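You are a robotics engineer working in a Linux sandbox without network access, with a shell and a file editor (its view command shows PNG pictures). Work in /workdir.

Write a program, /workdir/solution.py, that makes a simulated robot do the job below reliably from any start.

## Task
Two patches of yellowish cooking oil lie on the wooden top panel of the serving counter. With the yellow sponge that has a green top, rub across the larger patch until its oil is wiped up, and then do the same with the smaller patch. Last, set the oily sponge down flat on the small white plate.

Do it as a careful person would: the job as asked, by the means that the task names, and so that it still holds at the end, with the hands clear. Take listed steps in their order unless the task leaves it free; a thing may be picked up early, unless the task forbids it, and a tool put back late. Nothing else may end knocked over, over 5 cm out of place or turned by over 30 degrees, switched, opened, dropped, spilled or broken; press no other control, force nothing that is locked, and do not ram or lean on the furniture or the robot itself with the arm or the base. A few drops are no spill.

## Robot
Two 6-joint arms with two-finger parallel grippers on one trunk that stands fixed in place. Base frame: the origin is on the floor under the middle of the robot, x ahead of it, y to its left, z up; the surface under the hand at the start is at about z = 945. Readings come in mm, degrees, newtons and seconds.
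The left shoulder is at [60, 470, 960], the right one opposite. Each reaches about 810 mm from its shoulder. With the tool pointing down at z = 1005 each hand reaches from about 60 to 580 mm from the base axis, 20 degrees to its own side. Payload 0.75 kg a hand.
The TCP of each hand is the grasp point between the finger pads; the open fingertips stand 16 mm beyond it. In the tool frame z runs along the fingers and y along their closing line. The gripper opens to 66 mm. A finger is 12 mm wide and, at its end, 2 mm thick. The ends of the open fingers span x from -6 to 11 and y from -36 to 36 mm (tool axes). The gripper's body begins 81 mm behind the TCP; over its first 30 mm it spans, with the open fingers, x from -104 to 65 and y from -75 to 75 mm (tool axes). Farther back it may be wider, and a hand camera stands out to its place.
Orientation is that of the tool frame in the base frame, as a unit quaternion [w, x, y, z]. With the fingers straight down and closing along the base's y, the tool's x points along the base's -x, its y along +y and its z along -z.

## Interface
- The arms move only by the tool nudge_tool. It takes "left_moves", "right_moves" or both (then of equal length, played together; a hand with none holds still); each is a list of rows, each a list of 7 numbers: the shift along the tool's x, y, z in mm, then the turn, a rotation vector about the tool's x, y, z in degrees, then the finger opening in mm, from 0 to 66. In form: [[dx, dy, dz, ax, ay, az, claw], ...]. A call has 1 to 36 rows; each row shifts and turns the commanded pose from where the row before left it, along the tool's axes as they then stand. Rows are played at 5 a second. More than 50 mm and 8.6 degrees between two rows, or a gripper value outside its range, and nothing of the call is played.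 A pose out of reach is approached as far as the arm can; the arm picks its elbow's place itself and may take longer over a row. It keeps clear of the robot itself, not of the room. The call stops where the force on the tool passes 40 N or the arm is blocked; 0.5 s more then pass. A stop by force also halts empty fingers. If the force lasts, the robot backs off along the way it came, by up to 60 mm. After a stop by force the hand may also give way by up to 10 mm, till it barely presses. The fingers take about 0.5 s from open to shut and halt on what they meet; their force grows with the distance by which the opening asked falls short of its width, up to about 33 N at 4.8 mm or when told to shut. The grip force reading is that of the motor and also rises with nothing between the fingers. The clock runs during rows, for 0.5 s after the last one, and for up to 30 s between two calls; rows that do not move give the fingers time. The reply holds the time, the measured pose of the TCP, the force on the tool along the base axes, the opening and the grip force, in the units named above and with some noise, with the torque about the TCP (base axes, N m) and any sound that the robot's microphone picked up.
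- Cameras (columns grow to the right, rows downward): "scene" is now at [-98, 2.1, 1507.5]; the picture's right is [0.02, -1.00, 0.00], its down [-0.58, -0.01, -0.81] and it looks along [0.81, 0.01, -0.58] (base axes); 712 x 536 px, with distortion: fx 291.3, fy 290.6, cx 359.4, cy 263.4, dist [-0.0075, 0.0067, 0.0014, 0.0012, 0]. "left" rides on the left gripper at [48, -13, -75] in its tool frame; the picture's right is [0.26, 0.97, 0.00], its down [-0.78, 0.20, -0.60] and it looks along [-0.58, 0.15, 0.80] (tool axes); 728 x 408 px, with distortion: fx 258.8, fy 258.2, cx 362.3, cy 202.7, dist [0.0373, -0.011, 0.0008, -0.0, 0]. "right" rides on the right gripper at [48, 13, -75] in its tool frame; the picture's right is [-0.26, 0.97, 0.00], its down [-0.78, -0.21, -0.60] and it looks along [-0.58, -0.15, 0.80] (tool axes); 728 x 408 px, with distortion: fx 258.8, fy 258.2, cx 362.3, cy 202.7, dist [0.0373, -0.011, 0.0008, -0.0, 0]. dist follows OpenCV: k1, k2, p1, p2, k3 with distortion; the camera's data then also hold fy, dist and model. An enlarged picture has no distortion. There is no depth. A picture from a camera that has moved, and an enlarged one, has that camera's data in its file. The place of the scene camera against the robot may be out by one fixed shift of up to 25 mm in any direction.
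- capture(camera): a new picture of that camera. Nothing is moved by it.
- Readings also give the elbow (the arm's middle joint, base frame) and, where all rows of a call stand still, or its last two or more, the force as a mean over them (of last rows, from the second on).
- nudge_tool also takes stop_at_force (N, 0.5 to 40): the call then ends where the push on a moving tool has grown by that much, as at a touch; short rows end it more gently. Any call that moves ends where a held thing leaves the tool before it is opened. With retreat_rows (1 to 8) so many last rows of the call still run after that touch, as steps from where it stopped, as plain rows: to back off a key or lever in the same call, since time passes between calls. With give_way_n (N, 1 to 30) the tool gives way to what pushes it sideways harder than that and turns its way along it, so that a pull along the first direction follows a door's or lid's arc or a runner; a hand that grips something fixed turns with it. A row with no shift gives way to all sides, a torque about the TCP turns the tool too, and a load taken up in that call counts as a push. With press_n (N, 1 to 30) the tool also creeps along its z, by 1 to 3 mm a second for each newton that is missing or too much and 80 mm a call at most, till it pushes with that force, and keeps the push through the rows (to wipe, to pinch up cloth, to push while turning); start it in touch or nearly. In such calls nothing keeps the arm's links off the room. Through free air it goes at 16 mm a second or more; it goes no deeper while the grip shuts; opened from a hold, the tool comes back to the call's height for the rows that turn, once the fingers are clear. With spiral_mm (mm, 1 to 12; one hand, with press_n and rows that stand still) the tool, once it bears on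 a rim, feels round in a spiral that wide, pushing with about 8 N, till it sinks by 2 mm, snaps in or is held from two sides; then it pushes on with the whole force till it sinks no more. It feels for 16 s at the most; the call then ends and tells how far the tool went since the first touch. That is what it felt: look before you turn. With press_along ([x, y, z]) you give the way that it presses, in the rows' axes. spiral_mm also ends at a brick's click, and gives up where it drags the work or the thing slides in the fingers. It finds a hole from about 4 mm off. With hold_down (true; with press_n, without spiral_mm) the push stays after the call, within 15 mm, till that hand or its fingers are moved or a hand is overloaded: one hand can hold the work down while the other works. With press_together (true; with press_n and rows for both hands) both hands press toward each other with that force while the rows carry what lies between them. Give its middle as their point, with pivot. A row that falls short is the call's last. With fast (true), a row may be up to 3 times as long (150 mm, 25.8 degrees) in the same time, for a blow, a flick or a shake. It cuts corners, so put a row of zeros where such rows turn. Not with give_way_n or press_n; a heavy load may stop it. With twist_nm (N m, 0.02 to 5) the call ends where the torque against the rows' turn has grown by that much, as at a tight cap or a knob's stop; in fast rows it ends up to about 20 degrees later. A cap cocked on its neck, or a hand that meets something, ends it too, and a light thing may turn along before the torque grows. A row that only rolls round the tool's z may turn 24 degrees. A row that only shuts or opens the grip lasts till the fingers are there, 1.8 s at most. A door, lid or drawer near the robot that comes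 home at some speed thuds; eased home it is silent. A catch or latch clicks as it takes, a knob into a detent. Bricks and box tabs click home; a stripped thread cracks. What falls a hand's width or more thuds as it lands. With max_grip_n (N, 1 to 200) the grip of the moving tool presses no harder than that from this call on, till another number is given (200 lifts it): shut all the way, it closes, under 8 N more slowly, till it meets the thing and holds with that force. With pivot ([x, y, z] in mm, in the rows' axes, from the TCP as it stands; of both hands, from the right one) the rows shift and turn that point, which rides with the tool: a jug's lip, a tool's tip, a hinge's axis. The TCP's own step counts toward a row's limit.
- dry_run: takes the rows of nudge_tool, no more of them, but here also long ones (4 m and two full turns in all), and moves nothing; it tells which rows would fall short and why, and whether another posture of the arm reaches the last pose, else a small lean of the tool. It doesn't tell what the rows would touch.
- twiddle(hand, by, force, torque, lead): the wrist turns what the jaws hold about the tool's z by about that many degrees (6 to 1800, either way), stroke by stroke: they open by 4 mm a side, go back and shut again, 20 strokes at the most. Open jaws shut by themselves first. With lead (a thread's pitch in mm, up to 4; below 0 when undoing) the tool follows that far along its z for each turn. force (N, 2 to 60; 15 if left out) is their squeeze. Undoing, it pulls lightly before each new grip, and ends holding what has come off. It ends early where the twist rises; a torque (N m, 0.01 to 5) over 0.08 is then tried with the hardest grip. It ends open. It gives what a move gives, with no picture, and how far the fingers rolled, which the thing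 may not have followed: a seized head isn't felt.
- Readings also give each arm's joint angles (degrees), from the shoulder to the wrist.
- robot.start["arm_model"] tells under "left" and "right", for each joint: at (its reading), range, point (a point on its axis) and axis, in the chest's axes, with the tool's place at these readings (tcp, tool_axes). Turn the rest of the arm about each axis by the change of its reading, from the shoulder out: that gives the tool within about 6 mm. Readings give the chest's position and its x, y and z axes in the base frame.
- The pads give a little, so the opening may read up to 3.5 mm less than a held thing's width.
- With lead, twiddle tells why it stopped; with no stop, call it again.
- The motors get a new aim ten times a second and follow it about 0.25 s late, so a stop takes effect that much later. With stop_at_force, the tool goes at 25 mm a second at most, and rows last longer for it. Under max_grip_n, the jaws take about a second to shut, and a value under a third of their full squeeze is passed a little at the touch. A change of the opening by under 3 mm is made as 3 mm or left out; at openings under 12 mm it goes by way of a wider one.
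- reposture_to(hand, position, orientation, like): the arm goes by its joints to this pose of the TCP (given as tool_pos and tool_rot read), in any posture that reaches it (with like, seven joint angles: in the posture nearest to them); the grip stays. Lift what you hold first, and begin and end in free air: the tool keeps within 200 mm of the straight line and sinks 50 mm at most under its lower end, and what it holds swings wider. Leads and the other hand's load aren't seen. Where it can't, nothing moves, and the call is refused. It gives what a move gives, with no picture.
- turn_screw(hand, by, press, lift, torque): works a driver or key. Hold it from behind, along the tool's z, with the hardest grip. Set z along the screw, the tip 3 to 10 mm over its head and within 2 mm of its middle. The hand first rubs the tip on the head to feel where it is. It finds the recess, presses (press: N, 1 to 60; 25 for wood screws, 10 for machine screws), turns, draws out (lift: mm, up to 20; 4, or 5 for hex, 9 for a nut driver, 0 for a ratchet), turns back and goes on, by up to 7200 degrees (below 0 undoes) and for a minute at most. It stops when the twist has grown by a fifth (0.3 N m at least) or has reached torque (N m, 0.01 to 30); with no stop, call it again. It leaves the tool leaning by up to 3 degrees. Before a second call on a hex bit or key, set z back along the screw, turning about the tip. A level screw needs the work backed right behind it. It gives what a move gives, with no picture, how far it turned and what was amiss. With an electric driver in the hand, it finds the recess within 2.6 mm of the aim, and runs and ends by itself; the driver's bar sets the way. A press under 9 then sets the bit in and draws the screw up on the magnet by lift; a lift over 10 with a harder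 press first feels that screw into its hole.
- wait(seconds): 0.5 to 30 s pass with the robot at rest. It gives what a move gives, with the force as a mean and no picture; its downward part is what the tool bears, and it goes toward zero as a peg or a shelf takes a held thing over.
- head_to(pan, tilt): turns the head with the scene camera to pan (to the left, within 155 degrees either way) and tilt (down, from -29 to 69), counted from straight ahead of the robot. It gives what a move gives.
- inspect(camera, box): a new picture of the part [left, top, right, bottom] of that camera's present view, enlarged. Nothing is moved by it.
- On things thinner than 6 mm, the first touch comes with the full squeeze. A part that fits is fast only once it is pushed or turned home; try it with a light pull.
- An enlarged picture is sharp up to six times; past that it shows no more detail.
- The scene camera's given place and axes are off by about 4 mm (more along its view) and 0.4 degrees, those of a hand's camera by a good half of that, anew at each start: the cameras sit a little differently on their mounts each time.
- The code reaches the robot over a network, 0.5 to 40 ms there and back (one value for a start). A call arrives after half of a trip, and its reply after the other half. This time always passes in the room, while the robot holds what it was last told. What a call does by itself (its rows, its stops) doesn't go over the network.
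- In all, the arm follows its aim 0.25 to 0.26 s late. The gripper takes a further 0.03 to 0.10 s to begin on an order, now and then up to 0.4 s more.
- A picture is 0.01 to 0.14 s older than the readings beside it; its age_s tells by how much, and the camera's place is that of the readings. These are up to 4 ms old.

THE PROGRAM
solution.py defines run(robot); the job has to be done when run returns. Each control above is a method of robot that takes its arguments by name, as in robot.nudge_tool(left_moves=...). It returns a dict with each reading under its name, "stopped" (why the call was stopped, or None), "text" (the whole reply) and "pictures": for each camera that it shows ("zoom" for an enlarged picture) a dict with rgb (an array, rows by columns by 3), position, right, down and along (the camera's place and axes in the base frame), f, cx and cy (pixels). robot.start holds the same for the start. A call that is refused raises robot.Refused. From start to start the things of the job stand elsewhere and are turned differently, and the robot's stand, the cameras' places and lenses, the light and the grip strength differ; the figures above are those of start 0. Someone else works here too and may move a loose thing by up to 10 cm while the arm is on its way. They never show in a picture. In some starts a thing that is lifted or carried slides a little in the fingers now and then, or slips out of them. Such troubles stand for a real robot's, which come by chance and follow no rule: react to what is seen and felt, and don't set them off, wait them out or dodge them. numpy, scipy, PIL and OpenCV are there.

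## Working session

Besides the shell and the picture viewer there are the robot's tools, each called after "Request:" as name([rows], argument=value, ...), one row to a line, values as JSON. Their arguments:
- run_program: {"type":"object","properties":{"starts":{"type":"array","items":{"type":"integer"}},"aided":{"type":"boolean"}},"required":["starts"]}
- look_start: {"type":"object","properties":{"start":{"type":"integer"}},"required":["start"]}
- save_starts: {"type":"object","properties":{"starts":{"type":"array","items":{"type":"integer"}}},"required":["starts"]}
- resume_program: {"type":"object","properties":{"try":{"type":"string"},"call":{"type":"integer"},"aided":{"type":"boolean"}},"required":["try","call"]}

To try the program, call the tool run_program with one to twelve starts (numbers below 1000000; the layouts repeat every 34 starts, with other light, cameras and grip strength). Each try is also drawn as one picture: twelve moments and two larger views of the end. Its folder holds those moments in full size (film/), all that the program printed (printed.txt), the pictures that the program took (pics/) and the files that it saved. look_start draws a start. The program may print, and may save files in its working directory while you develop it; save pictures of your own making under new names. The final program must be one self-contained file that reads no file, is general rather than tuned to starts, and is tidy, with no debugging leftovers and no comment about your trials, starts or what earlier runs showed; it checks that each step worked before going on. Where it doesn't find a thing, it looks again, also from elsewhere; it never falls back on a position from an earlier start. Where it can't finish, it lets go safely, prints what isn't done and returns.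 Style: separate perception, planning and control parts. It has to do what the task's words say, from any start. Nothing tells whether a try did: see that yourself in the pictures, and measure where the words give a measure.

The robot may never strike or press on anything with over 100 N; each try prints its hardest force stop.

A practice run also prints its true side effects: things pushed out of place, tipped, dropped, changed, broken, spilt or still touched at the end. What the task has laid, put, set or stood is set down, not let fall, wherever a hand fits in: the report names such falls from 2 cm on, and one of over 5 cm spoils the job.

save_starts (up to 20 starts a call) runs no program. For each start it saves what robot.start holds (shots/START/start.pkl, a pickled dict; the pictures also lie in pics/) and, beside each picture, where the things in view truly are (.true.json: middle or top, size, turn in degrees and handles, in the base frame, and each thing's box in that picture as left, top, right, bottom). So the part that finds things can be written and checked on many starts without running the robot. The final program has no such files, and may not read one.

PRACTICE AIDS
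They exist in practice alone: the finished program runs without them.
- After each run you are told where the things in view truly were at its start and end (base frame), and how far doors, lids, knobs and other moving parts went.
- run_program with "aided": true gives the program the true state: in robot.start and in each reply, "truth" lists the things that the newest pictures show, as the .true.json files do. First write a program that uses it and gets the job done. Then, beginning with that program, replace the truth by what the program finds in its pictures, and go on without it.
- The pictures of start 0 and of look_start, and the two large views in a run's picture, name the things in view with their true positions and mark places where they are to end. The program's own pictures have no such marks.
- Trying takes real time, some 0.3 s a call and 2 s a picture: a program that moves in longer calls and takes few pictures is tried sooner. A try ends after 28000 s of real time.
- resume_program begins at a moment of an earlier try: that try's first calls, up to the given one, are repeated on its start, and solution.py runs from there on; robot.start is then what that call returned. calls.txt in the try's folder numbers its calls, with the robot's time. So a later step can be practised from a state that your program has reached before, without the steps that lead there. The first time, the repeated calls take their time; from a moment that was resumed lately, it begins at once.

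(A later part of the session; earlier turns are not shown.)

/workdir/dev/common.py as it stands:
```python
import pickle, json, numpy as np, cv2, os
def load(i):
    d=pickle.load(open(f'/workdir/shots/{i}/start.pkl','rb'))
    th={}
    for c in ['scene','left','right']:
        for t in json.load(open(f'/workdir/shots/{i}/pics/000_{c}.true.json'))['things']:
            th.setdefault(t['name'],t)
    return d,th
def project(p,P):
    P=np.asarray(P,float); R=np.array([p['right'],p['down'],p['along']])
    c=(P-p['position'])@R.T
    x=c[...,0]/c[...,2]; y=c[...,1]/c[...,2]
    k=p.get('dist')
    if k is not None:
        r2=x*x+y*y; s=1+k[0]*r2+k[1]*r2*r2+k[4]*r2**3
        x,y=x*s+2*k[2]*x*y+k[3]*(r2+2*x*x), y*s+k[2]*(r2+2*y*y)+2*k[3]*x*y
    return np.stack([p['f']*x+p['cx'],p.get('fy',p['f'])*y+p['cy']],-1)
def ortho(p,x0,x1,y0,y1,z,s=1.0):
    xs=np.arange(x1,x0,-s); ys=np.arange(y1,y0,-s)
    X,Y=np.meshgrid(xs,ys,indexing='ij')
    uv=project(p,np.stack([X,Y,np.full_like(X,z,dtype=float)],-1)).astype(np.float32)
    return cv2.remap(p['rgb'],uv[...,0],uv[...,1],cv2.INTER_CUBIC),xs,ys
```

```bash
cd /workdir; sed -n 330,660p parts/4_control.py
```

```text
            rough = find_plate(self.zoom(self.area), self.area)
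            return rough and self.plate_near(rough[0], 10.0)
        return self.search("the plate", find)

    def measure_level(self):
        """Set the counter's height on the map so that the plate has its true size."""
        _, radius = self.plate()
        drop = self.eye[2] - self.area.z - PLATE_RIM
        self.area.z += float(np.clip(drop * (1 - PLATE_RADIUS / radius), -35.0, 35.0))

    def patches(self):
        def find():
            patches = find_oil(self.zoom(self.area), self.area)
            return patches if len(patches) == 2 else None
        return self.search("both patches of oil", find)

    def leftovers(self, patch, others):
        area = Area.around(patch.centre, np.array([90.0, 170.0]))
        return self.search("the wiped place",
                           lambda: find_leftovers(self.zoom(area), area, patch, others))

    def sponge(self, plate):
        """The sponge's pose, on the counter or on the plate."""
        def find():
            rough = spot_sponge(self.zoom(self.area), self.area.z)
            if rough is None:
                return None
            close = self.zoom(Area.around(rough.position, 110.0))
            from_plate = np.linalg.norm(rough.position - plate)
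            z = self.area.z + PLATE_FLOOR * (from_plate < PLATE_RADIUS - 15.0)
            tilt_slack = 10.0 if from_plate < PLATE_RADIUS + SPONGE_LENGTH / 2 else 0.01
            guess = spot_sponge(close, z)
            fitted = guess and fit_sponge(close, green_outline(close), guess, 20.0, tilt_slack)
            return fitted and come_to_rest(close, fitted, z)
        return self.search("the sponge", find)

    def held_sponge(self, guess):
        return fit_held_sponge(self.zoom(Area.around(guess.position, 110.0)), guess)

    def free_counter(self, sponge, plate):
        return FreeCounter(*find_free_counter(self.zoom(self.area), self.area, sponge, plate))


class Job:
    """The steps of the job, each checked before the next."""

    def __init__(self, robot):
        self.robot = robot
        self.head = Head(robot)
        self.arms = {hand: Arm(robot, hand) for hand in HANDS}
        self.reaches = {hand: arm.reach for hand, arm in self.arms.items()}
        self.gauged = set()
        self.relay_cost = 0.9
        self.patches, self.plate, self.free = [], None, None
        self.to_do = ["wipe up the larger patch", "wipe up the smaller patch",
                      "set the sponge down on the plate"]

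    @property
    def holder(self):
        return next((arm for arm in self.arms.values() if arm.grip), None)

    @property
    def goals(self):
        return [*(Goal(patch.centre, (-LANE_SHIFT, LANE_SHIFT)) for patch in self.patches),
                Goal(self.plate + PLATE_FLOOR * UP, (-8.0,))]

    def run(self):
        self.retry(self.survey)
        while self.patches:
            self.retry(self.wipe)
            self.patches.pop(0)
            print("done:", self.to_do.pop(0))
        self.retry(self.lay_on_plate)
        print("done:", self.to_do.pop(0))

    def retry(self, step):
        for _ in range(8):
            try:
                return step()
            except (Setback, self.robot.Refused) as trouble:
                print("trying again:", trouble)
                self.recover()
        raise GiveUp("too many setbacks")

    def recover(self):
        """Lift a held sponge clear and take empty hands out of the way."""
        for arm in self.arms.values():
            for _ in range(3):
                try:
                    if arm.grip:
                        arm.lift(self.head.area.z + CARRY_HEIGHT)
                    else:
                        if arm.opening != OPEN or arm.pose.position[2] < COUNTER_Z + 80.0:
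                            arm.back_off()
                        arm.park()
                    break
                except (Setback, self.robot.Refused) as trouble:
                    print("while drawing back:", trouble)

    def survey(self):
        for arm in self.arms.values():
            arm.park()
        self.head.measure_level()
        for reach in self.reaches.values():
            reach.shift = (COUNTER_Z - self.head.area.z) * UP
        self.plate, _ = self.head.plate()
        self.patches = self.head.patches()
        print("DBG level", self.head.area.z, [(p.centre.round(), p.area) for p in self.patches])

    def free_counter(self):
        free = self.free.without(self.plate, PLATE_RADIUS)
        for patch in self.patches:
            free = free.without(patch.centre, patch.radius + 10.0)
        return free

    def locate_plate(self):
        """Find the plate again, moving the hand out of the view if it hides it."""
        found = self.head.plate_near(self.plate, 110.0)
        if found is None and self.holder:
            self.step_aside(self.holder, self.plate, PLATE_RADIUS + 60.0)
        self.plate, _ = found or self.head.plate()

    def take_sponge(self, serves):
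        """The arm that holds the sponge with a grip that serves, after a relay if need be."""
        for _ in range(4):
            for_relay = not self.holder and self.pick_up().for_relay
            self.locate_plate()
            if not for_relay and serves(self.holder):
                return self.holder
            self.relay(self.holder)
        raise GiveUp("no grip on the sponge reaches the place")

    def pick_up(self):
        """Find the sponge, choose a grip and lift it; gives the pick that was made."""
        self.locate_plate()
        sponge = self.head.sponge(self.plate)
        self.free = self.head.free_counter(sponge.position, self.plate)
        pick = None
        for _ in range(4):
            plan = plan_pick(self.reaches, sponge, self.goals, self.free_counter(),
                             self.relay_cost, pick and pick.grip.hand)
            print("DBG plan", plan, sponge.position.round(1), sponge.heading.round(1), self.plate.round(1))
            if plan is None:
                raise GiveUp("the sponge is out of reach")
            if plan == pick:
                break
            if pick and pick.grip.hand != plan.grip.hand:
                self.arms[pick.grip.hand].park()
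            pick, seen = plan, self.gauge(plan.grip, plan.heading, sponge)
        arm = self.arms[pick.grip.hand]
        seen = arm.straddle(seen, pick.grip)
        self.set_shift(arm, seen.position - sponge.position)
        arm.close_on(seen, pick.grip)
        dbg(arm, "closed")
        arm.lift(self.head.area.z + CARRY_HEIGHT)
        dbg(arm, "lifted")
        return pick

    def set_shift(self, arm, shift):
        self.gauged.add(arm.hand)
        for hand, reach in self.reaches.items():
            if hand == arm.hand or hand not in self.gauged:
                reach.shift = shift

    def gauge(self, grip, heading, sponge):
        """Bring the hand over the sponge; gives the sponge's pose as that arm reads it."""
        arm = self.arms[grip.hand]
        expected = Pose.level(sponge.position + arm.reach.shift, heading)
        arm.move(expected @ grip.pose(LOOK_HEIGHT), 15.0)
        view = arm.look(tips_are_free=True)
        if sponge_has_moved(self.head.zoom(Area.around(sponge.position, 180.0)), sponge):
            raise Setback("the sponge has been moved")
        seen = fit_sponge(view, green_outline(view), expected, 30.0, 5.0)
        if seen is None or np.linalg.norm(seen.position - expected.position) > 60.0:
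            raise Setback("the hand camera doesn't see the sponge where it should be")
        self.set_shift(arm, seen.position - sponge.position)
        print("DBG gauge", arm.reach.shift.round(1), expected.turn_to(seen).round(1), len(arm.mounts))
        return seen

    def carry_over(self, arm, point, heading):
        """Take the sponge to above a point of the map, as low as the things on the way allow."""
        low = self.free.is_passable(arm.sponge_point, point)
        z = self.head.area.z + (CARRY_HEIGHT if low else HIGH_CARRY_HEIGHT)
        if not low: print("DBG high carry")
        arm.lift(z)
        arm.carry(arm.above(point, heading, z - point[2]), heading)

    def step_aside(self, arm, centre, radius):
        """Hold the sponge where the head camera sees the counter that far round the centre."""
        point = plan_step_aside(arm.reach, arm.grip, arm.sponge_point, self.head.eye,
                                centre, radius, self.free)
        self.carry_over(arm, point, arm.reach.outward(point))
        print("DBG aside", (point - centre).round())

    def set_down(self, arm, point, heading, force):
        """Bring the held sponge to bear on a point of the map."""
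        height = arm.touch_down(point, heading, force)
        dbg(arm, f"touch {height:.1f} off {(arm.sponge_point - point).round(1)}")
        if height > 12.0:
            raise Setback("the sponge came down on something")

    def leave(self, arm):
        arm.release()
        dbg(arm, "released")
        arm.back_off()
        arm.park()

    def relay(self, arm):
        """Lay the sponge on the counter where a better grip can take it."""
        _, point, heading = plan_relay(self.reaches, arm.grip, arm.sponge_point, self.goals,
                                       self.free_counter())
        print("DBG relay", point, heading)
        if point is None:
            raise GiveUp("no grip on the sponge reaches the place")
        self.carry_over(arm, point, heading)
        self.set_down(arm, point, heading, TOUCH_FORCE)
        self.leave(arm)
        self.relay_cost += 1.0

    def wipe(self):
        """Rub the first patch, and then what is left of it, until the wood is clean."""
        patch, others = self.patches[0], self.patches[1:]
        oil, film_rounds = patch.points, 0
        for _ in range(7):
            arm = self.take_sponge(lambda arm: self.lanes(arm, oil))
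            for lane in self.lanes(arm, oil):
                self.rub(arm, *lane)
            self.step_aside(arm, patch.centre, patch.radius + 70.0)
            oil, film = self.head.leftovers(patch, others)
            print("DBG left", len(oil), len(film))
            if not len(oil):
                if not len(film) or film_rounds == 2:
                    return
                film_rounds += 1
            oil = np.vstack([oil, film])
        raise GiveUp("some oil does not come off")

    def lanes(self, arm, oil):
        rim = self.plate + PLATE_RADIUS * direction(np.arange(0.0, 360.0, 5.0))
        obstacles = np.vstack([rim, *(patch.points for patch in self.patches[1:])])
        return plan_lanes(arm.reach, arm.grip, oil, obstacles)

    def rub(self, arm, radius, low, high):
        now = arm.reach.outward(arm.sponge_point)
        first, second = sorted((low, high), key=lambda angle: abs(angle - now))
        point = arc_point(arm.reach, radius, first, self.head.area.z)
        self.carry_over(arm, point, first)
        self.set_down(arm, point, first, RUB_FORCE)
        arm.sweep([second, first] * (STROKES_PER_LANE // 2))
        dbg(arm, f"swept {radius:.0f} {np.radians(high - low) * radius:.0f} {(arm.sponge_point - point).round(1)}")

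    def lay_on_plate(self):
        """Set the sponge down in the middle of the plate, let go, and look at how it lies."""
        arm = self.take_sponge(lambda arm: self.plate_aim(arm) is not None)
        point = self.plate_aim(arm)
        heading = arm.reach.outward(point)
        for _ in range(3):
            self.carry_over(arm, point, heading)
            self.check_plate()
            self.set_down(arm, point, heading, TOUCH_FORCE)
            self.check_plate()
            seen = self.head.held_sponge(Pose.level(point, heading))
            print("DBG held", seen and (seen.position - point).round(1), (point - self.plate).round(1))
            if seen is None or np.linalg.norm(seen.position - point) < 8.0:
                break
            arm.reach.shift = arm.reach.shift - 0.8 * (seen.position - point)
        self.leave(arm)
        self.locate_plate()
        sponge = self.head.sponge(self.plate)
        off = np.linalg.norm((sponge.position - self.plate)[:2])
        slant = np.degrees(np.arccos(sponge.axes[2, 2]))
        print("DBG final", off, slant, (sponge.position - self.plate).round(1))
        if off > 24.0 or slant > 6.0:
            raise Setback("the sponge doesn't lie flat in the plate")

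    def plate_aim(self, arm):
        return plan_plate_aim(arm.reach, arm.grip, self.plate)

    def check_plate(self):
        """Make sure that what shows of the plate beside the hand is still in its place."""
        found = self.head.plate_near(self.plate, 110.0)
        print("DBG check", found and (found[0] - self.plate).round(1))
        if found and np.linalg.norm(found[0] - self.plate) > 8.0:
            raise Setback("the plate has been moved")

    def let_go(self):
        """Lay a held sponge on the nearest free place of the counter and clear the hands."""
        arm = self.holder
        if arm:
            try:
                points, _ = self.free_counter().spots()
                headings = arm.reach.outward(points)
                cost = np.linalg.norm(points - arm.sponge_point, axis=1) + limited(
                    arm.reach.pick_strain(arm.grip, points, headings))
                if len(points) and np.isfinite(cost.min()):
                    point, heading = points[cost.argmin()], headings[cost.argmin()]
                    self.carry_over(arm, point, heading)
                else:
                    point, heading = np.r_[arm.sponge_point[:2], self.head.area.z], arm.pose.heading
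                arm.touch_down(point, heading, TOUCH_FORCE)
                arm.release()
            except (Setback, self.robot.Refused) as trouble:
                print("while laying the sponge down:", trouble)
            arm.grip = None
        self.recover()


def dbg(arm, text):
    r, h = arm.reply, arm.hand
    print("DBG", r["time_s"], text, arm.pose.position.round(1), "F", r[h + "_contact_force"], "gap", arm.gap,
          [(t["centre"], t["top_z"]) for t in r.get("truth", []) if t["name"] == "sponge"])


def run(robot):
    job = Job(robot)
    try:
        job.run()
    except GiveUp as reason:
        job.let_go()
        print(f"Stopped: {reason}. Not done: {'; '.join(job.to_do)}.")
    print("DBG" + " " * 3000)
```

```bash
cd /workdir; cut -c1-230 runs/013_start32/printed.txt | head -90; ls runs/013_start32 runs/013_start32/film; cat runs/013_start32/calls.txt | tail -30 | cut -c1-200
```

```text
DBG level 948.9821124463277 [(array([473.,  66., 949.]), np.float64(3116.0)), (array([482., -72., 949.]), np.float64(1584.0))]
DBG plan Pick(grip=Grip(hand='left', tilt=45.0), heading=np.float64(-42.06174056922691), for_relay=False) [503.5 194.4 949. ] 137.9 [715.1 138.1 949. ]
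DBG gauge [-1.5 -3.2 -7.4] [-3.1  0.6  0.6] 1
DBG plan Pick(grip=Grip(hand='left', tilt=45.0), heading=np.float64(-42.06174056922691), for_relay=False) [503.5 194.4 949. ] 137.9 [715.1 138.1 949. ]
DBG  h 46.0 [-4.  41.2] [0.7 0.4 0.2]
DBG  h 37.0 [-0.2 36.2] [0.2 0.2 0.1]
DBG  h 30.0 [ 2.3 31.7] [-0.3 -0.1 -0. ]
DBG  e [ 0.2 31.9] [0.1 0.1 0.1] 0.5
DBG  e [ 0.4 26.7] [0.1 0.1 0.1] 0.6
DBG  e [ 0.2 23.8] [0.1 0.  0.2] 0.6
DBG  e [-0.8 20.1] [0.2 0.  0.2] 0.6
DBG  e [-0.6 16.8] [ 0.1 -0.1  0.2] 0.7
DBG  d [0.4 6.3] [-0.  -0.4  0.4] 0.7
DBG  d [ 0.5 -0.1] [ 0.2 -0.4  0.9] 0.8
DBG 28.6 closed [496.4 202.6 971.4] F [-7.0, 3.2, 3.2] gap 40.0 [([504.0, 186.0, 962.0], 978.0)]
DBG 31.1 lifted [ 479.2  217.5 1006.8] F [14.5, -5.1, 0.3] gap 34.1 [([487.0, 201.0, 995.0], 1013.0)]
DBG 42.2 touch -1.4 off [ 4.6 -3.7 -1.4] [506.6 112.3 969.7] F [1.4, -1.9, 7.7] gap 34.3 [([513.0, 93.0, 962.0], 979.0)]
DBG 50.7 swept 580 97 [-0.5 -9.7 -4.3] [501.8 106.5 966.8] F [3.1, -6.2, 7.3] gap 34.3 [([507.0, 86.0, 961.0], 978.0)]
DBG 64.8 touch -1.5 off [ 4.7 -2.6 -1.5] [518.9 103.  969.6] F [2.4, -2.0, 8.9] gap 34.3 [([525.0, 84.0, 962.0], 978.0)]
DBG 73.3 swept 596 99 [ -1.8 -10.8  -4.2] [512.6  95.  966.9] F [-2.1, -2.9, 5.2] gap 34.3 [([518.0, 75.0, 961.0], 978.0)]
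DBG 85.7 touch -1.9 off [ 4.7 -2.9 -1.9] [494.6 123.4 969.2] F [-0.5, -0.2, 7.9] gap 34.3 [([501.0, 104.0, 962.0], 978.0)]
DBG 94.2 swept 564 95 [ -1.1 -10.6  -4.6] [489.  115.8 966.6] F [-11.2, 4.1, 1.8] gap 34.3 [([495.0, 96.0, 961.0], 978.0)]
DBG aside [123.  -2.   0.]
DBG left 0 0
done: wipe up the larger patch
DBG aside [  1. 174.   0.]
DBG 116.1 touch -2.8 off [ 0.2 -4.3 -2.8] [510.7 -38.  968.4] F [4.1, -5.2, 8.8] gap 34.1 [([514.0, -59.0, 962.0], 978.0)]
DBG 124.6 swept 689 80 [-5.3 -9.2 -4.5] [505.5 -42.7 966.7] F [0.2, -5.2, 8.1] gap 34.1 [([508.0, -64.0, 961.0], 979.0)]
DBG 139.1 touch -3.1 off [ 2.5 -0.9 -3.1] [522.7 -47.4 968.1] F [6.6, -6.5, 8.6] gap 34.1 [([526.0, -68.0, 961.0], 978.0)]
DBG 147.6 swept 705 80 [-8.  -9.3 -6. ] [512.7 -55.4 965.2] F [6.8, -13.8, 8.9] gap 34.1 [([515.0, -77.0, 961.0], 978.0)]
DBG 161.6 touch -1.8 off [ 5.7 -2.5 -1.8] [505.7 -23.7 969.2] F [2.0, -1.8, 8.8] gap 34.1 [([509.0, -45.0, 962.0], 978.0)]
DBG 170.1 swept 673 80 [ -8.4 -15.7  -6.9] [492.2 -36.5 964.1] F [-2.4, -4.5, 5.7] gap 34.1 [([494.0, -58.0, 961.0], 979.0)]
DBG aside [82. 88.  0.]
DBG left 0 0
done: wipe up the smaller patch
DBG relay None None
DBG  r [0.3 7.3 0. ] [0. 0. 0.] [-0.3  0.6 -0.4]
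DBG  r [ 0.   6.2 -0.1] [ 0.1 -0.   0. ] [-0.3  1.2 -0.5]
DBG  r [-0.1  7.4 -0.1] [ 0.1 -0.  -0. ] [-0.3  1.5 -0.5]
DBG  r [-0.2 13.4 -0.2] [0.1 0.  0. ] [-0.2  1.4 -0.5]
DBG  r [-0.4 20.3 -0.2] [ 0.1  0.3 -0.1] [-0.2  1.1 -0.5]
DBG  r [-0.5 25.5  0.1] [ 0.1  0.3 -0.1] [-0.2  1.1 -0.5]
DBG  r [-0.5 31.9 -0.3] [ 0.1  0.3 -0.1] [-0.2  1.  -0.5]
Stopped: no grip on the sponge reaches the place. Not done: set the sponge down on the plate.
DBG                                                                                                                                                                                                                                   
runs/013_start32:
calls.txt
film
film.png
pics
printed.txt
solution.py

runs/013_start32/film:
00_0s.png
01_8s.png
02_29s.png
03_40s.png
04_61s.png
05_78s.png
06_99s.png
07_114s.png
08_139s.png
09_156s.png
10_189s.png
11_205s.png
118 176.7 s inspect
119 176.8 s inspect
120 177.9 s nudge_tool
121 179.0 s nudge_tool
122 180.4 s nudge_tool
123 181.9 s nudge_tool
124 183.9 s nudge_tool
125 185.8 s nudge_tool
126 186.8 s nudge_tool
127 187.7 s nudge_tool
128 188.7 s nudge_tool
129 189.6 s nudge_tool
130 190.6 s nudge_tool
131 191.5 s nudge_tool
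132 192.9 s nudge_tool
133 192.9 s capture
134 193.9 s nudge_tool
135 193.9 s capture
136 194.9 s nudge_tool
137 194.9 s capture
138 195.9 s nudge_tool
139 196.0 s capture
140 196.9 s nudge_tool
141 197.0 s capture
142 198.0 s nudge_tool
143 198.0 s capture
144 199.0 s nudge_tool
145 199.0 s capture
146 201.2 s nudge_tool
147 204.9 s nudge_tool
```

```bash
cd /workdir; cut -c1-230 runs/013_start16/printed.txt | head -190
```

```text
DBG level 941.4078428935852 [(array([430., -92., 941.]), np.float64(3228.0)), (array([ 438., -232.,  941.]), np.float64(1456.0))]
DBG plan Pick(grip=Grip(hand='right', tilt=45.0), heading=np.float64(8.066357472343839), for_relay=False) [411.1  37.5 941.4] 8.1 [622.    3.5 941.4]
DBG gauge [-16.1  11.5   1.6] [-0.5  0.4  3.2] 2
DBG plan Pick(grip=Grip(hand='right', tilt=45.0), heading=np.float64(8.066357472343839), for_relay=False) [411.1  37.5 941.4] 8.1 [622.    3.5 941.4]
DBG  h 46.0 [ 0.8 48.7] [ 0.2  0.1 -0. ]
DBG  h 37.0 [ 3.2 41.4] [-0.3 -0.1  0.4]
DBG  h 30.0 [ 0.2 30.2] [0. 0. 0.]
DBG  e [ 0.4 25.7] [-0.  -0.1 -0.1] 0.4
DBG  e [ 0.4 22.3] [-0.  -0.1 -0.1] 0.5
DBG  e [-0.3 19.2] [-0.  -0.2 -0.1] 0.6
DBG  e [-0.4 15.9] [-0.  -0.3 -0.2] 0.6
DBG  d [-0.   3.7] [ 0.1 -0.5 -0.2] 0.7
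DBG  d [ 0.4 -1.1] [ 0.3 -0.2  0.5] 0.4
DBG 28.8 closed [380.1  45.  970. ] F [-2.9, -4.8, 2.2] gap 40.4 [([406.0, 42.0, 961.0], 978.0)]
DBG 32.0 lifted [ 359.7   40.  1002.5] F [2.4, 6.4, -5.6] gap 33.6 [([385.0, 36.0, 990.0], 1008.0)]
DBG 41.9 touch 7.1 off [4.  5.4 7.1] [367.5 -50.8 976.7] F [1.0, 0.3, 9.4] gap 34.0 [([382.0, -40.0, 961.0], 978.0)]
DBG 50.4 swept 530 111 [10.   1.8  4.5] [373.2 -54.2 974.1] F [2.1, -4.7, 6.9] gap 34.0 [([389.0, -43.0, 961.0], 978.0)]
DBG 62.1 touch 7.4 off [1.7 5.1 7.4] [375.2 -38.6 977. ] F [0.8, 1.3, 10.6] gap 34.0 [([389.0, -27.0, 961.0], 978.0)]
DBG 70.5 swept 546 113 [8.8 1.4 4.8] [382.1 -42.  974.5] F [-1.2, -6.4, 5.8] gap 34.0 [([397.0, -31.0, 961.0], 978.0)]
DBG 80.5 touch 7.1 off [3.6 5.4 7.1] [357.3 -63.5 976.7] F [0.2, 1.8, 9.2] gap 34.0 [([371.0, -52.0, 961.0], 978.0)]
DBG 89.1 swept 514 101 [9.9 1.  5.1] [363.2 -67.6 974.7] F [5.8, 3.8, 8.5] gap 34.0 [([379.0, -56.0, 961.0], 978.0)]
DBG aside [126.  84.   0.]
DBG left 0 62
DBG 105.3 touch 7.5 off [4.7 4.1 7.5] [443.2 -52.8 977.1] F [2.7, 0.8, 8.9] gap 34.0 [([459.0, -42.0, 961.0], 978.0)]
DBG 113.7 swept 577 80 [ 9.7 -0.6  5. ] [448.  -57.4 974.6] F [7.0, 3.3, 7.4] gap 34.0 [([465.0, -47.0, 961.0], 978.0)]
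DBG 123.7 touch 6.7 off [3.9 5.2 6.7] [430.9 -62.9 976.3] F [1.1, 1.0, 8.5] gap 34.0 [([446.0, -53.0, 961.0], 978.0)]
DBG 132.2 swept 561 80 [10.5 -1.1  4.3] [437.2 -68.9 973.9] F [6.2, -1.2, 6.1] gap 34.0 [([454.0, -58.0, 961.0], 978.0)]
DBG aside [126.  76.   0.]
DBG left 0 97
DBG 146.8 touch 5.8 off [5.  4.9 5.8] [442.6 -58.9 975.4] F [0.6, 0.3, 9.9] gap 34.0 [([458.0, -49.0, 961.0], 978.0)]
DBG 155.2 swept 571 80 [13.6 -2.   4. ] [450.8 -65.6 973.6] F [3.6, -3.0, 6.1] gap 34.0 [([468.0, -55.0, 961.0], 978.0)]
DBG 165.2 touch 7.2 off [2.9 4.1 7.2] [428.7 -70.7 976.8] F [3.2, 0.6, 9.3] gap 34.0 [([444.0, -60.0, 961.0], 978.0)]
DBG 173.7 swept 555 80 [ 8.3 -0.1  4.7] [434.  -74.8 974.3] F [-2.5, -7.7, 2.8] gap 34.0 [([451.0, -64.0, 961.0], 978.0)]
DBG aside [126.  76.   0.]
DBG left 0 102
done: wipe up the larger patch
DBG 190.1 touch 6.9 off [5.8 3.  6.9] [ 394.6 -196.2  976.4] F [0.2, 3.0, 10.0] gap 34.0 [([412.0, -186.0, 961.0], 978.0)]
DBG 198.8 swept 443 82 [ 8.7 -0.9  4.6] [ 397.5 -200.1  974.1] F [0.7, -1.7, 5.4] gap 34.0 [([415.0, -190.0, 961.0], 978.0)]
DBG 210.6 touch 6.2 off [3.1 3.9 6.2] [ 404.9 -185.6  975.9] F [0.6, 2.3, 10.3] gap 34.0 [([422.0, -175.0, 961.0], 978.0)]
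DBG 219.1 swept 459 83 [ 7.2 -0.8  4.3] [ 408.9 -190.   974. ] F [0.0, -3.3, 4.3] gap 34.0 [([427.0, -181.0, 961.0], 978.0)]
DBG 228.9 touch 6.0 off [4.6 5.3 6. ] [ 380.9 -203.6  975.6] F [-1.0, -0.7, 9.1] gap 34.0 [([398.0, -194.0, 961.0], 978.0)]
DBG 237.3 swept 427 80 [8.6 0.3 4.2] [ 384.7 -208.3  973.8] F [1.2, -4.3, 4.0] gap 34.0 [([404.0, -199.0, 961.0], 978.0)]
DBG aside [118.  64.   0.]
DBG left 0 28
DBG 249.5 touch 7.2 off [4.9 4.3 7.2] [ 445.  -195.3  976.8] F [1.4, 0.8, 9.2] gap 34.0 [([463.0, -186.0, 961.0], 978.0)]
DBG 258.0 swept 483 80 [7.7 1.1 5.3] [ 447.6 -198.4  974.8] F [-6.6, -5.5, 3.3] gap 34.0 [([467.0, -189.0, 961.0], 978.0)]
DBG 269.7 touch 6.8 off [5.4 4.4 6.8] [ 459.2 -186.9  976.4] F [1.3, 1.0, 8.8] gap 34.0 [([477.0, -178.0, 961.0], 978.0)]
DBG 278.1 swept 499 80 [ 9.9 -2.2  4.1] [ 463.5 -193.3  973.7] F [0.8, -5.2, 3.7] gap 34.0 [([483.0, -185.0, 961.0], 978.0)]
DBG 288.1 touch 5.3 off [5.3 3.6 5.3] [ 431.6 -204.1  975. ] F [1.6, -0.7, 11.2] gap 34.0 [([449.0, -195.0, 961.0], 978.0)]
DBG 296.7 swept 467 80 [ 9.1 -1.   3.5] [ 435.1 -208.5  973.1] F [6.4, -1.0, 7.4] gap 34.0 [([454.0, -200.0, 961.0], 978.0)]
DBG aside [118.  48.   0.]
DBG left 0 78
DBG 310.5 touch 5.3 off [5.  3.7 5.3] [ 441.3 -203.2  974.8] F [-1.1, -2.1, 8.9] gap 34.0 [([459.0, -194.0, 961.0], 978.0)]
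DBG 318.9 swept 476 80 [10.2 -2.   3.9] [ 446.4 -208.6  973.5] F [0.6, -5.5, 6.7] gap 34.0 [([465.0, -200.0, 961.0], 978.0)]
DBG 328.7 touch 6.4 off [5.7 4.3 6.4] [ 456.  -194.2  976.1] F [2.1, 0.0, 8.9] gap 34.0 [([474.0, -185.0, 961.0], 978.0)]
DBG 337.2 swept 492 80 [ 8.5 -0.6  4. ] [ 458.7 -198.9  973.7] F [4.7, -2.5, 5.6] gap 34.0 [([478.0, -190.0, 961.0], 978.0)]
DBG 347.2 touch 5.4 off [4.3 5.4 5.4] [ 427.  -209.6  975. ] F [-0.2, 1.7, 10.2] gap 34.0 [([445.0, -200.0, 961.0], 978.0)]
DBG 355.7 swept 460 80 [ 9.8 -0.9  4.5] [ 432.2 -215.6  974.1] F [6.2, -0.2, 9.9] gap 34.0 [([451.0, -207.0, 961.0], 978.0)]
DBG aside [110.  16.   0.]
DBG left 5 93
DBG 367.5 touch 6.2 off [6.1 2.6 6.2] [ 470.5 -279.3  975.8] F [1.3, 0.4, 10.0] gap 34.0 [([489.0, -272.0, 961.0], 978.0)]
DBG 375.9 swept 462 94 [3.3 7.7 4.5] [ 467.8 -274.5  974.1] F [-5.7, 1.4, 5.5] gap 34.0 [([487.0, -265.0, 961.0], 978.0)]
DBG 387.6 touch 6.2 off [6.4 1.5 6.2] [ 485.1 -272.9  975.9] F [0.8, 1.1, 10.0] gap 34.0 [([504.0, -266.0, 961.0], 978.0)]
DBG 396.1 swept 478 96 [2.5 7.  3.7] [ 481.4 -267.7  973.4] F [-8.1, 0.1, 3.6] gap 34.0 [([501.0, -258.0, 961.0], 978.0)]
DBG 405.9 touch 5.5 off [5.9 0.9 5.5] [ 456.  -287.9  975.2] F [2.4, -0.2, 10.9] gap 34.0 [([476.0, -282.0, 961.0], 978.0)]
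DBG 414.4 swept 446 92 [1.6 8.3 3.1] [ 451.9 -281.   972.8] F [-8.7, -0.5, 0.8] gap 34.0 [([472.0, -272.0, 961.0], 978.0)]
DBG aside [ 94. -48.   0.]
DBG left 0 99
done: wipe up the smaller patch
DBG check [-0.2 -0.4  0. ]
DBG 425.3 touch 4.1 off [1.2 2.2 4.1] [595.6   5.4 980. ] F [26.5, 21.8, 10.2] gap 34.0 [([612.0, 14.0, 967.0], 984.0)]
DBG check [-0.  -0.2  0. ]
DBG held [-0.5  8.5  0. ] [0. 0. 6.]
trying again: stopped in row 4 (right hand): the force on the tool passed its limit at 40 N (the readings are from after the stop); the commanded pose is now the measured one
DBG check [0.1 0.1 0. ]
DBG 437.1 touch 3.3 off [5.2 2.9 3.3] [594.8  -4.8 978.9] F [3.2, 4.2, 5.9] gap 34.4 [([612.0, 6.0, 967.0], 984.0)]
DBG check [0.1 0.4 0. ]
DBG held [4.4 3.4 0. ] [0. 0. 6.]
DBG  r [ 1.  -0.6  0. ] [0. 0. 0.] [0.3 0.3 0.7]
DBG  r [ 1.4 -0.1 -0.3] [-0.4  0.2 -1.2] [-0.8  0.1  0.1]
DBG  r [ 1.6 -0.  -0.4] [-0.6  0.2 -1.1] [-0.9  0.   0.2]
DBG  r [ 1.4 -0.2 -0.4] [-0.6  0.2 -0.6] [-0.5  0.   0.6]
DBG  r [ 1.5 -0.9 -0.3] [-1.   0.2 -0.7] [-0.9  0.3  0.8]
DBG  r [ 1.  -6.   1.4] [-0.1 -1.3  3.6] [2.7 2.3 3.3]
DBG  r [ 1.1 -6.4  1.9] [-0.1 -1.8  3.8] [2.9 2.8 3.4]
DBG  r [ 1.1 -6.4  2.1] [-0.3 -2.1  4.1] [2.9 3.1 3.7]
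DBG  r [ 1.2 -9.3  2.5] [-0.2 -2.8  5. ] [3.5 4.5 4. ]
DBG  r [ 1.5 -9.6  2.8] [-0.3 -3.   4.5] [3.  4.7 3.9]
DBG  r [ 1.5 -9.3  2.6] [-0.5 -2.8  5. ] [3.3 4.6 4.7]
DBG  r [ 1.2 -9.5  3.2] [-0.5 -3.1  5.9] [3.9 4.9 5.3]
DBG  r [ 1.5 -9.7  3.4] [-0.7 -3.7  5.9] [3.7 5.8 5.5]
DBG  r [ 1.9 -9.8  4. ] [-0.8 -3.8  5.4] [3.3 6.  5.3]
DBG  r [ 2.7 -8.5  6.4] [ 2.7 -3.6  2.6] [3.8 5.6 0.9]
DBG  r [  3.  -10.    5.9] [ 0.5 -3.9  1.7] [1.4 4.5 0.7]
DBG  r [ 4.6 -8.5  9.4] [ 4.  -4.3 -1.1] [ 2.2  4.2 -3.7]
DBG  r [ 5.  -8.5  9.4] [ 3.8 -4.3 -2.2] [ 1.3  4.1 -4.3]
DBG  r [ 5.3 -8.9  9.7] [ 3.6 -4.8 -2.2] [ 0.7  5.2 -3.9]
DBG  r [ 5.6 -9.1  9.1] [ 3.4 -4.  -3.5] [ 0.   3.8 -4.8]
DBG  r [ 6.5 -9.1  9.4] [ 3.2 -4.1 -4.7] [-1.1  3.9 -5.4]
DBG  r [ 6.3 -8.8 12.6] [ 4.3 -3.9 -2.6] [ 1.2  3.9 -4.9]
DBG  r [ 6.  -9.  13.3] [ 4.7 -3.9 -1.3] [ 2.4  3.7 -4.3]
DBG  r [ 0.7 -4.9  4.7] [ 5.  -0.1  9.3] [10.1 -0.1  3. ]
DBG  r [ 0.8 -4.9  4.6] [ 4.9 -0.1  8.9] [ 9.8 -0.2  2.7]
DBG  r [ 0.7 -5.2  5. ] [ 4.7 -0.2  8.5] [9.6 0.  2.8]
DBG  r [ 1.3 -5.1  6.7] [5.5 4.9 9.9] [10.6 -4.7  2.9]
DBG  r [ 1.1 -5.   7.4] [ 5.5  5.3 10.5] [11.4 -5.2  3.6]
DBG  r [ 0.2 -6.   3.4] [ 2.7  5.6 11.7] [10.4 -5.8  6.5]
DBG  r [ 0.1 -6.9  2.9] [ 1.   5.6 12.2] [ 9.6 -5.6  8. ]
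DBG  r [ 0.4 -6.9  4.3] [ 1.5  6.  11.8] [ 9.5 -5.6  7.3]
DBG  r [ 0.4 -7.1  4.2] [ 1.6  6.  11.8] [ 9.5 -5.3  7.2]
DBG  r [ 0.5 -7.3  5. ] [ 2.   5.2 11.7] [ 9.5 -5.1  6.7]
DBG  r [ 0.6 -7.6  6.8] [ 2.7  4.5 11.3] [10.1 -4.9  6.1]
DBG  r [ 0.6 -7.7  7.2] [ 2.8  4.4 11.3] [10.  -4.8  6. ]
DBG  r [ 0.9 -8.1  9.3] [ 3.5  5.  11.2] [10.3 -4.8  5.5]
DBG  r [ 0.8 -8.   9.8] [ 3.6  4.9 10.8] [10.3 -5.2  5.4]
DBG  r [ 0.7 -8.2  9.9] [ 3.6  4.7 11.4] [10.5 -5.   5.2]
DBG  r [ 1.2 -8.3 10.6] [ 3.6  4.5 10.8] [10.3 -5.1  5. ]
DBG  r [ 0.7 -8.2  9.6] [ 3.3  4.6 10.8] [10.3 -4.9  5.4]
DBG  r [ 1.5 -8.2  9.7] [3.4 4.8 9.4] [ 8.9 -5.1  3.9]
DBG  r [ 1.5 -8.3  8.8] [3.3 4.4 9.4] [ 8.8 -4.3  4.4]
DBG  r [ 1.5 -8.4  8.7] [3.3 4.3 9.3] [ 8.7 -4.2  4.4]
DBG  r [ 1.  -8.2  7.9] [2.4 4.  9.7] [ 9.1 -4.   5.2]
DBG  r [ 2.  -8.5  7.6] [2.7 3.5 8.1] [ 7.4 -3.5  3.7]
trying again: the sponge sticks between the open fingers
Stopped: could not find the sponge. Not done: set the sponge down on the plate.
DBG                                                                                                                                                                                                                                   
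```

View /workdir/runs/013_start16/film.png

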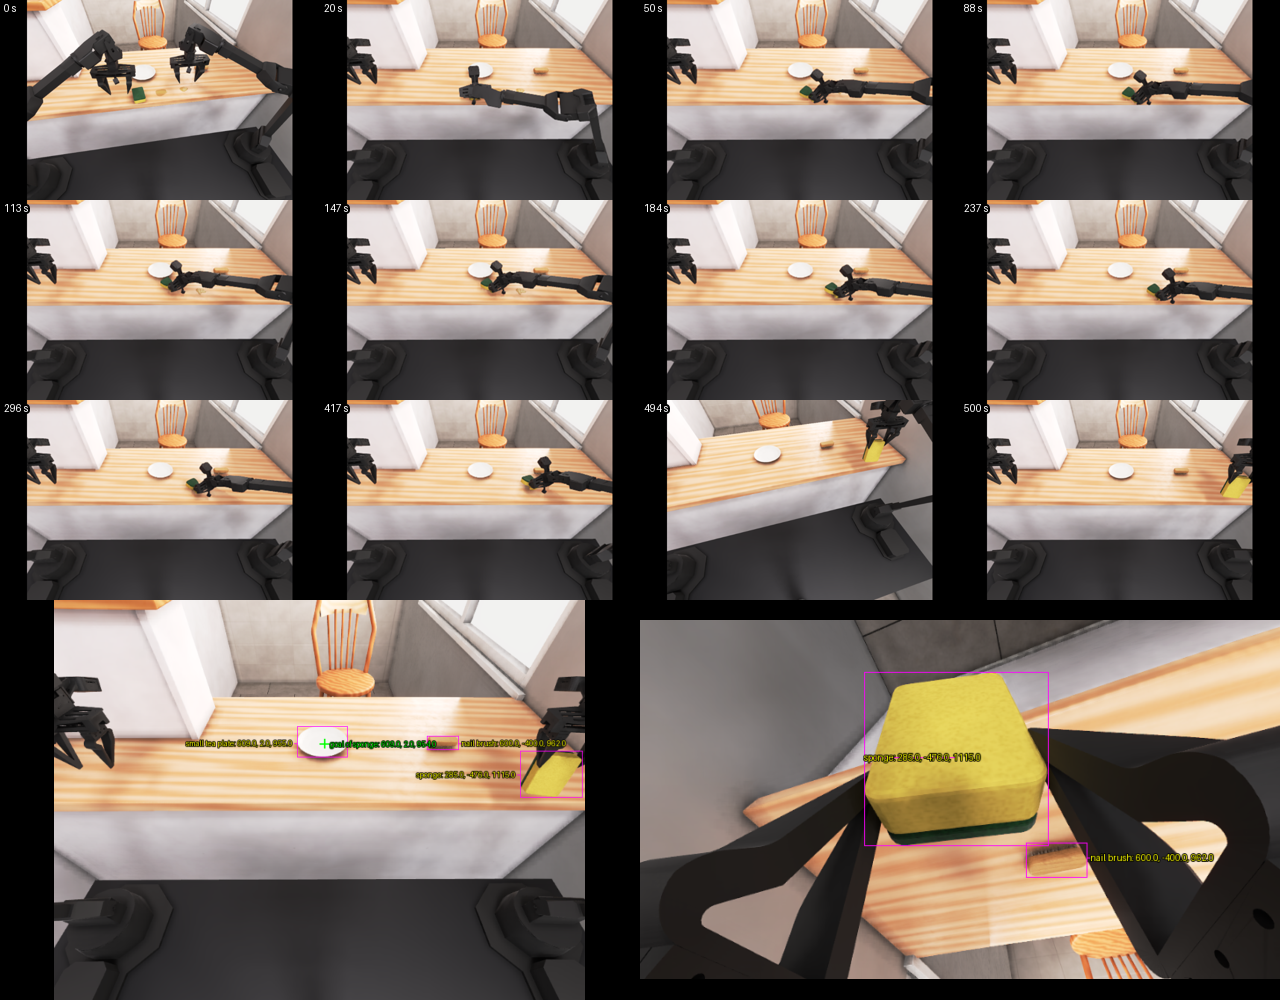

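View /workdir/runs/013_start32/film.png

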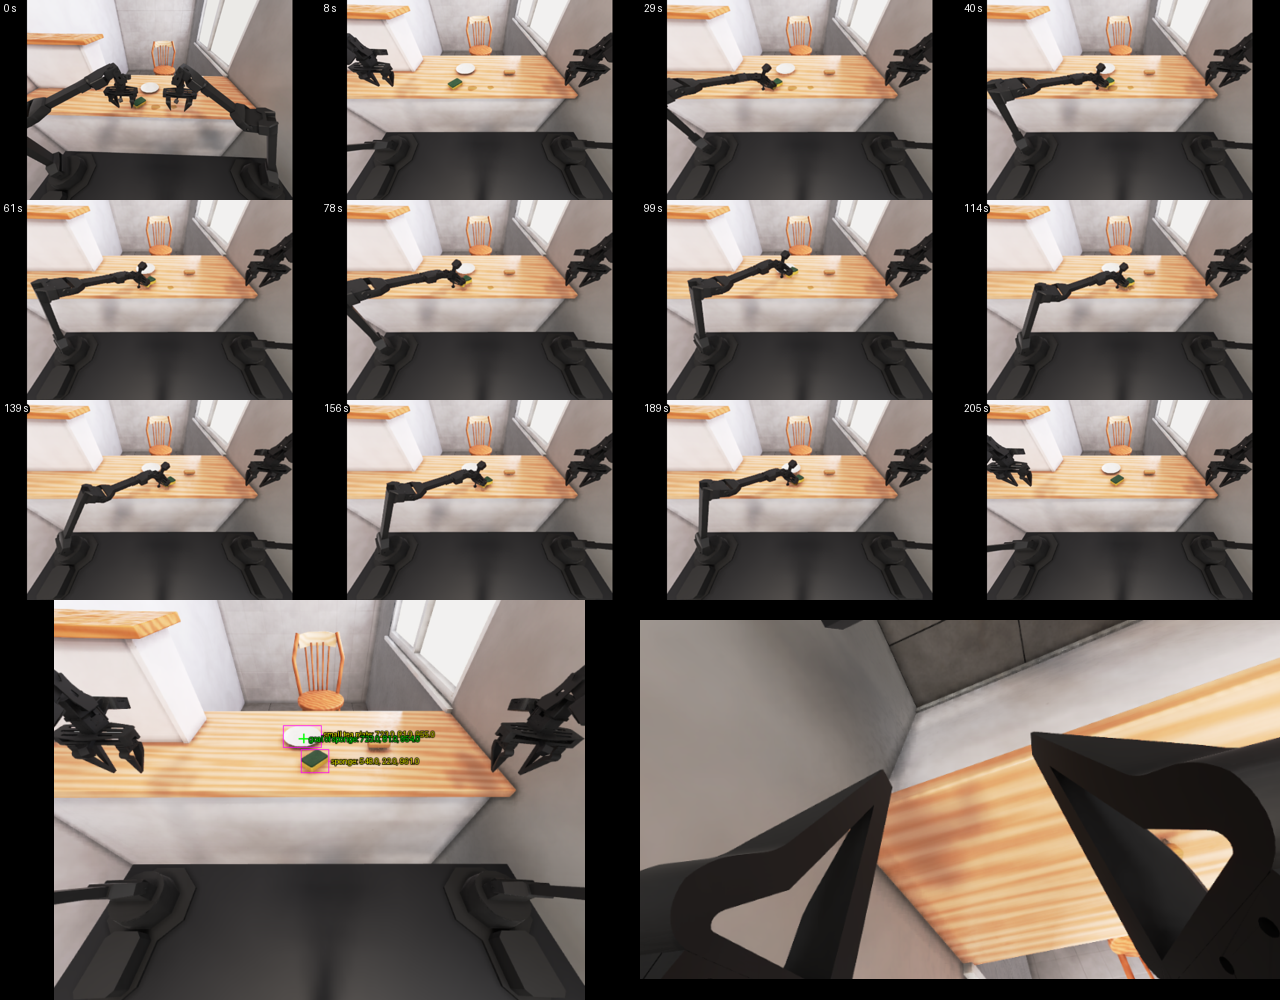

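```bash
cd /workdir; ls runs/013_start32/pics | grep png | tr '\n' ' '; echo; cat runs/013_start32/calls.txt | grep -n -v nudge | tr '\n' ';' | cut -c1-3000; cat dev/mont.py; cat dev/t1.py | head -30
```

```text
000_left.png 000_right.png 000_scene.png 006_scene.png 007_zoom.png 008_zoom.png 009_zoom.png 010_zoom.png 011_zoom.png 012_zoom.png 013_zoom.png 014_zoom.png 015_zoom.png 017_left.png 018_zoom.png 021_left.png 023_left.png 025_left.png 027_left.png 029_left.png 032_left.png 034_left.png 036_left.png 038_left.png 040_left.png 045_zoom.png 091_zoom.png 092_zoom.png 094_zoom.png 095_zoom.png 140_zoom.png 141_zoom.png 157_left.png 159_left.png 161_left.png 163_left.png 165_left.png 167_left.png 170_left.png 
3:3 7.3 s head_to;4:4 8.3 s wait;5:5 8.4 s capture;6:6 8.4 s inspect;7:7 8.6 s inspect;8:8 8.6 s inspect;9:9 8.7 s inspect;10:10 8.8 s inspect;11:11 9.0 s inspect;12:12 9.1 s inspect;13:13 9.1 s inspect;14:14 9.2 s inspect;16:16 12.7 s capture;17:17 12.7 s inspect;19:19 15.0 s capture;21:21 16.3 s capture;23:23 17.3 s capture;25:25 18.3 s capture;27:27 19.4 s capture;29:29 20.4 s capture;31:31 21.4 s capture;33:33 22.4 s capture;35:35 23.6 s capture;37:37 24.7 s capture;41:41 31.1 s inspect;77:77 100.4 s inspect;78:78 100.5 s inspect;80:80 103.6 s inspect;81:81 103.7 s inspect;118:118 176.7 s inspect;119:119 176.8 s inspect;133:133 192.9 s capture;135:135 193.9 s capture;137:137 194.9 s capture;139:139 196.0 s capture;141:141 197.0 s capture;143:143 198.0 s capture;145:145 199.0 s capture;
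import sys,cv2,numpy as np,glob
def mont(files,cols,w,out='/workdir/dev/v.png'):
    ims=[]
    for f in files:
        i=cv2.imread(f); i=cv2.resize(i,(w,int(i.shape[0]*w/i.shape[1])),interpolation=cv2.INTER_AREA)
        cv2.putText(i,f.split('/')[-3][-9:]+' '+f.split('/')[-1][:-4],(3,14),0,.45,(255,0,0),1); ims.append(i)
    rows=[]
    for k in range(0,len(ims),cols):
        r=ims[k:k+cols]; h=max(i.shape[0] for i in r); o=np.zeros((h,w*cols,3),np.uint8)
        for j,i in enumerate(r): o[:i.shape[0],j*w:(j+1)*w]=i
        rows.append(o)
    cv2.imwrite(out,np.vstack(rows))
if __name__=='__main__': mont(sys.argv[3:],int(sys.argv[1]),int(sys.argv[2]))
from per import *
from common import load
import json,glob,time
def pic(path):
    p=json.load(open(path[:-4]+'.json')); p['rgb']=cv2.imread(path)[...,::-1].copy(); return View(p)
if __name__=='__main__':
  np.set_printoptions(precision=1,suppress=True,linewidth=200)
  A=Area(np.array([180.,-520]),np.array([880.,420]),945.)
  items=[(int(f.split('start')[1].split('/')[0]),pic(f)) for f in sorted(glob.glob('../runs/006_start*/pics/*zoom.png'))]
  items+=[(i,View(load(i)[0]['pictures']['scene'])) for i in range(40)]
  for i,v in items:
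    d,th=load(i); t=time.time()
    s=spot_sponge(v,945.); s2=s and fit_sponge(v,green_outline(v),s,.3,20.)
    z=s2.position[2] if s2 else 945.
    A.z=z
    pl=find_plate(v,A); oil=find_oil(v,A)
    es=s2.position-[*th['sponge']['centre'][:2],945] if s2 else None
    ep=None if pl is None else pl-[*th['small tea plate']['centre'][:2],945]
    mounts=[]
    for h in HANDS:
        q=d[h+'_tool_rot']; tool=Pose(np.array(d[h+'_tool_pos']),Rotation.from_quat([*q[1:],q[0]]).as_matrix())
        mounts.append(camera_on_tool(View(d['pictures'][h]),tool) is not None)
    print(i,'sp',es,'pl-sp',None if ep is None or es is None else (ep-es)[:2],[(*p.centre[:2].round().astype(int).tolist(),int(p.area)) for p in oil],'' if all(mounts) else mounts)
```

```bash
cd /workdir; P=runs/013_start32/pics; python3 dev/mont.py 3 520 $P/012_zoom.png $P/018_zoom.png $P/045_zoom.png $P/091_zoom.png $P/092_zoom.png $P/094_zoom.png $P/095_zoom.png $P/140_zoom.png $P/141_zoom.png
```

```text
(no output)
```

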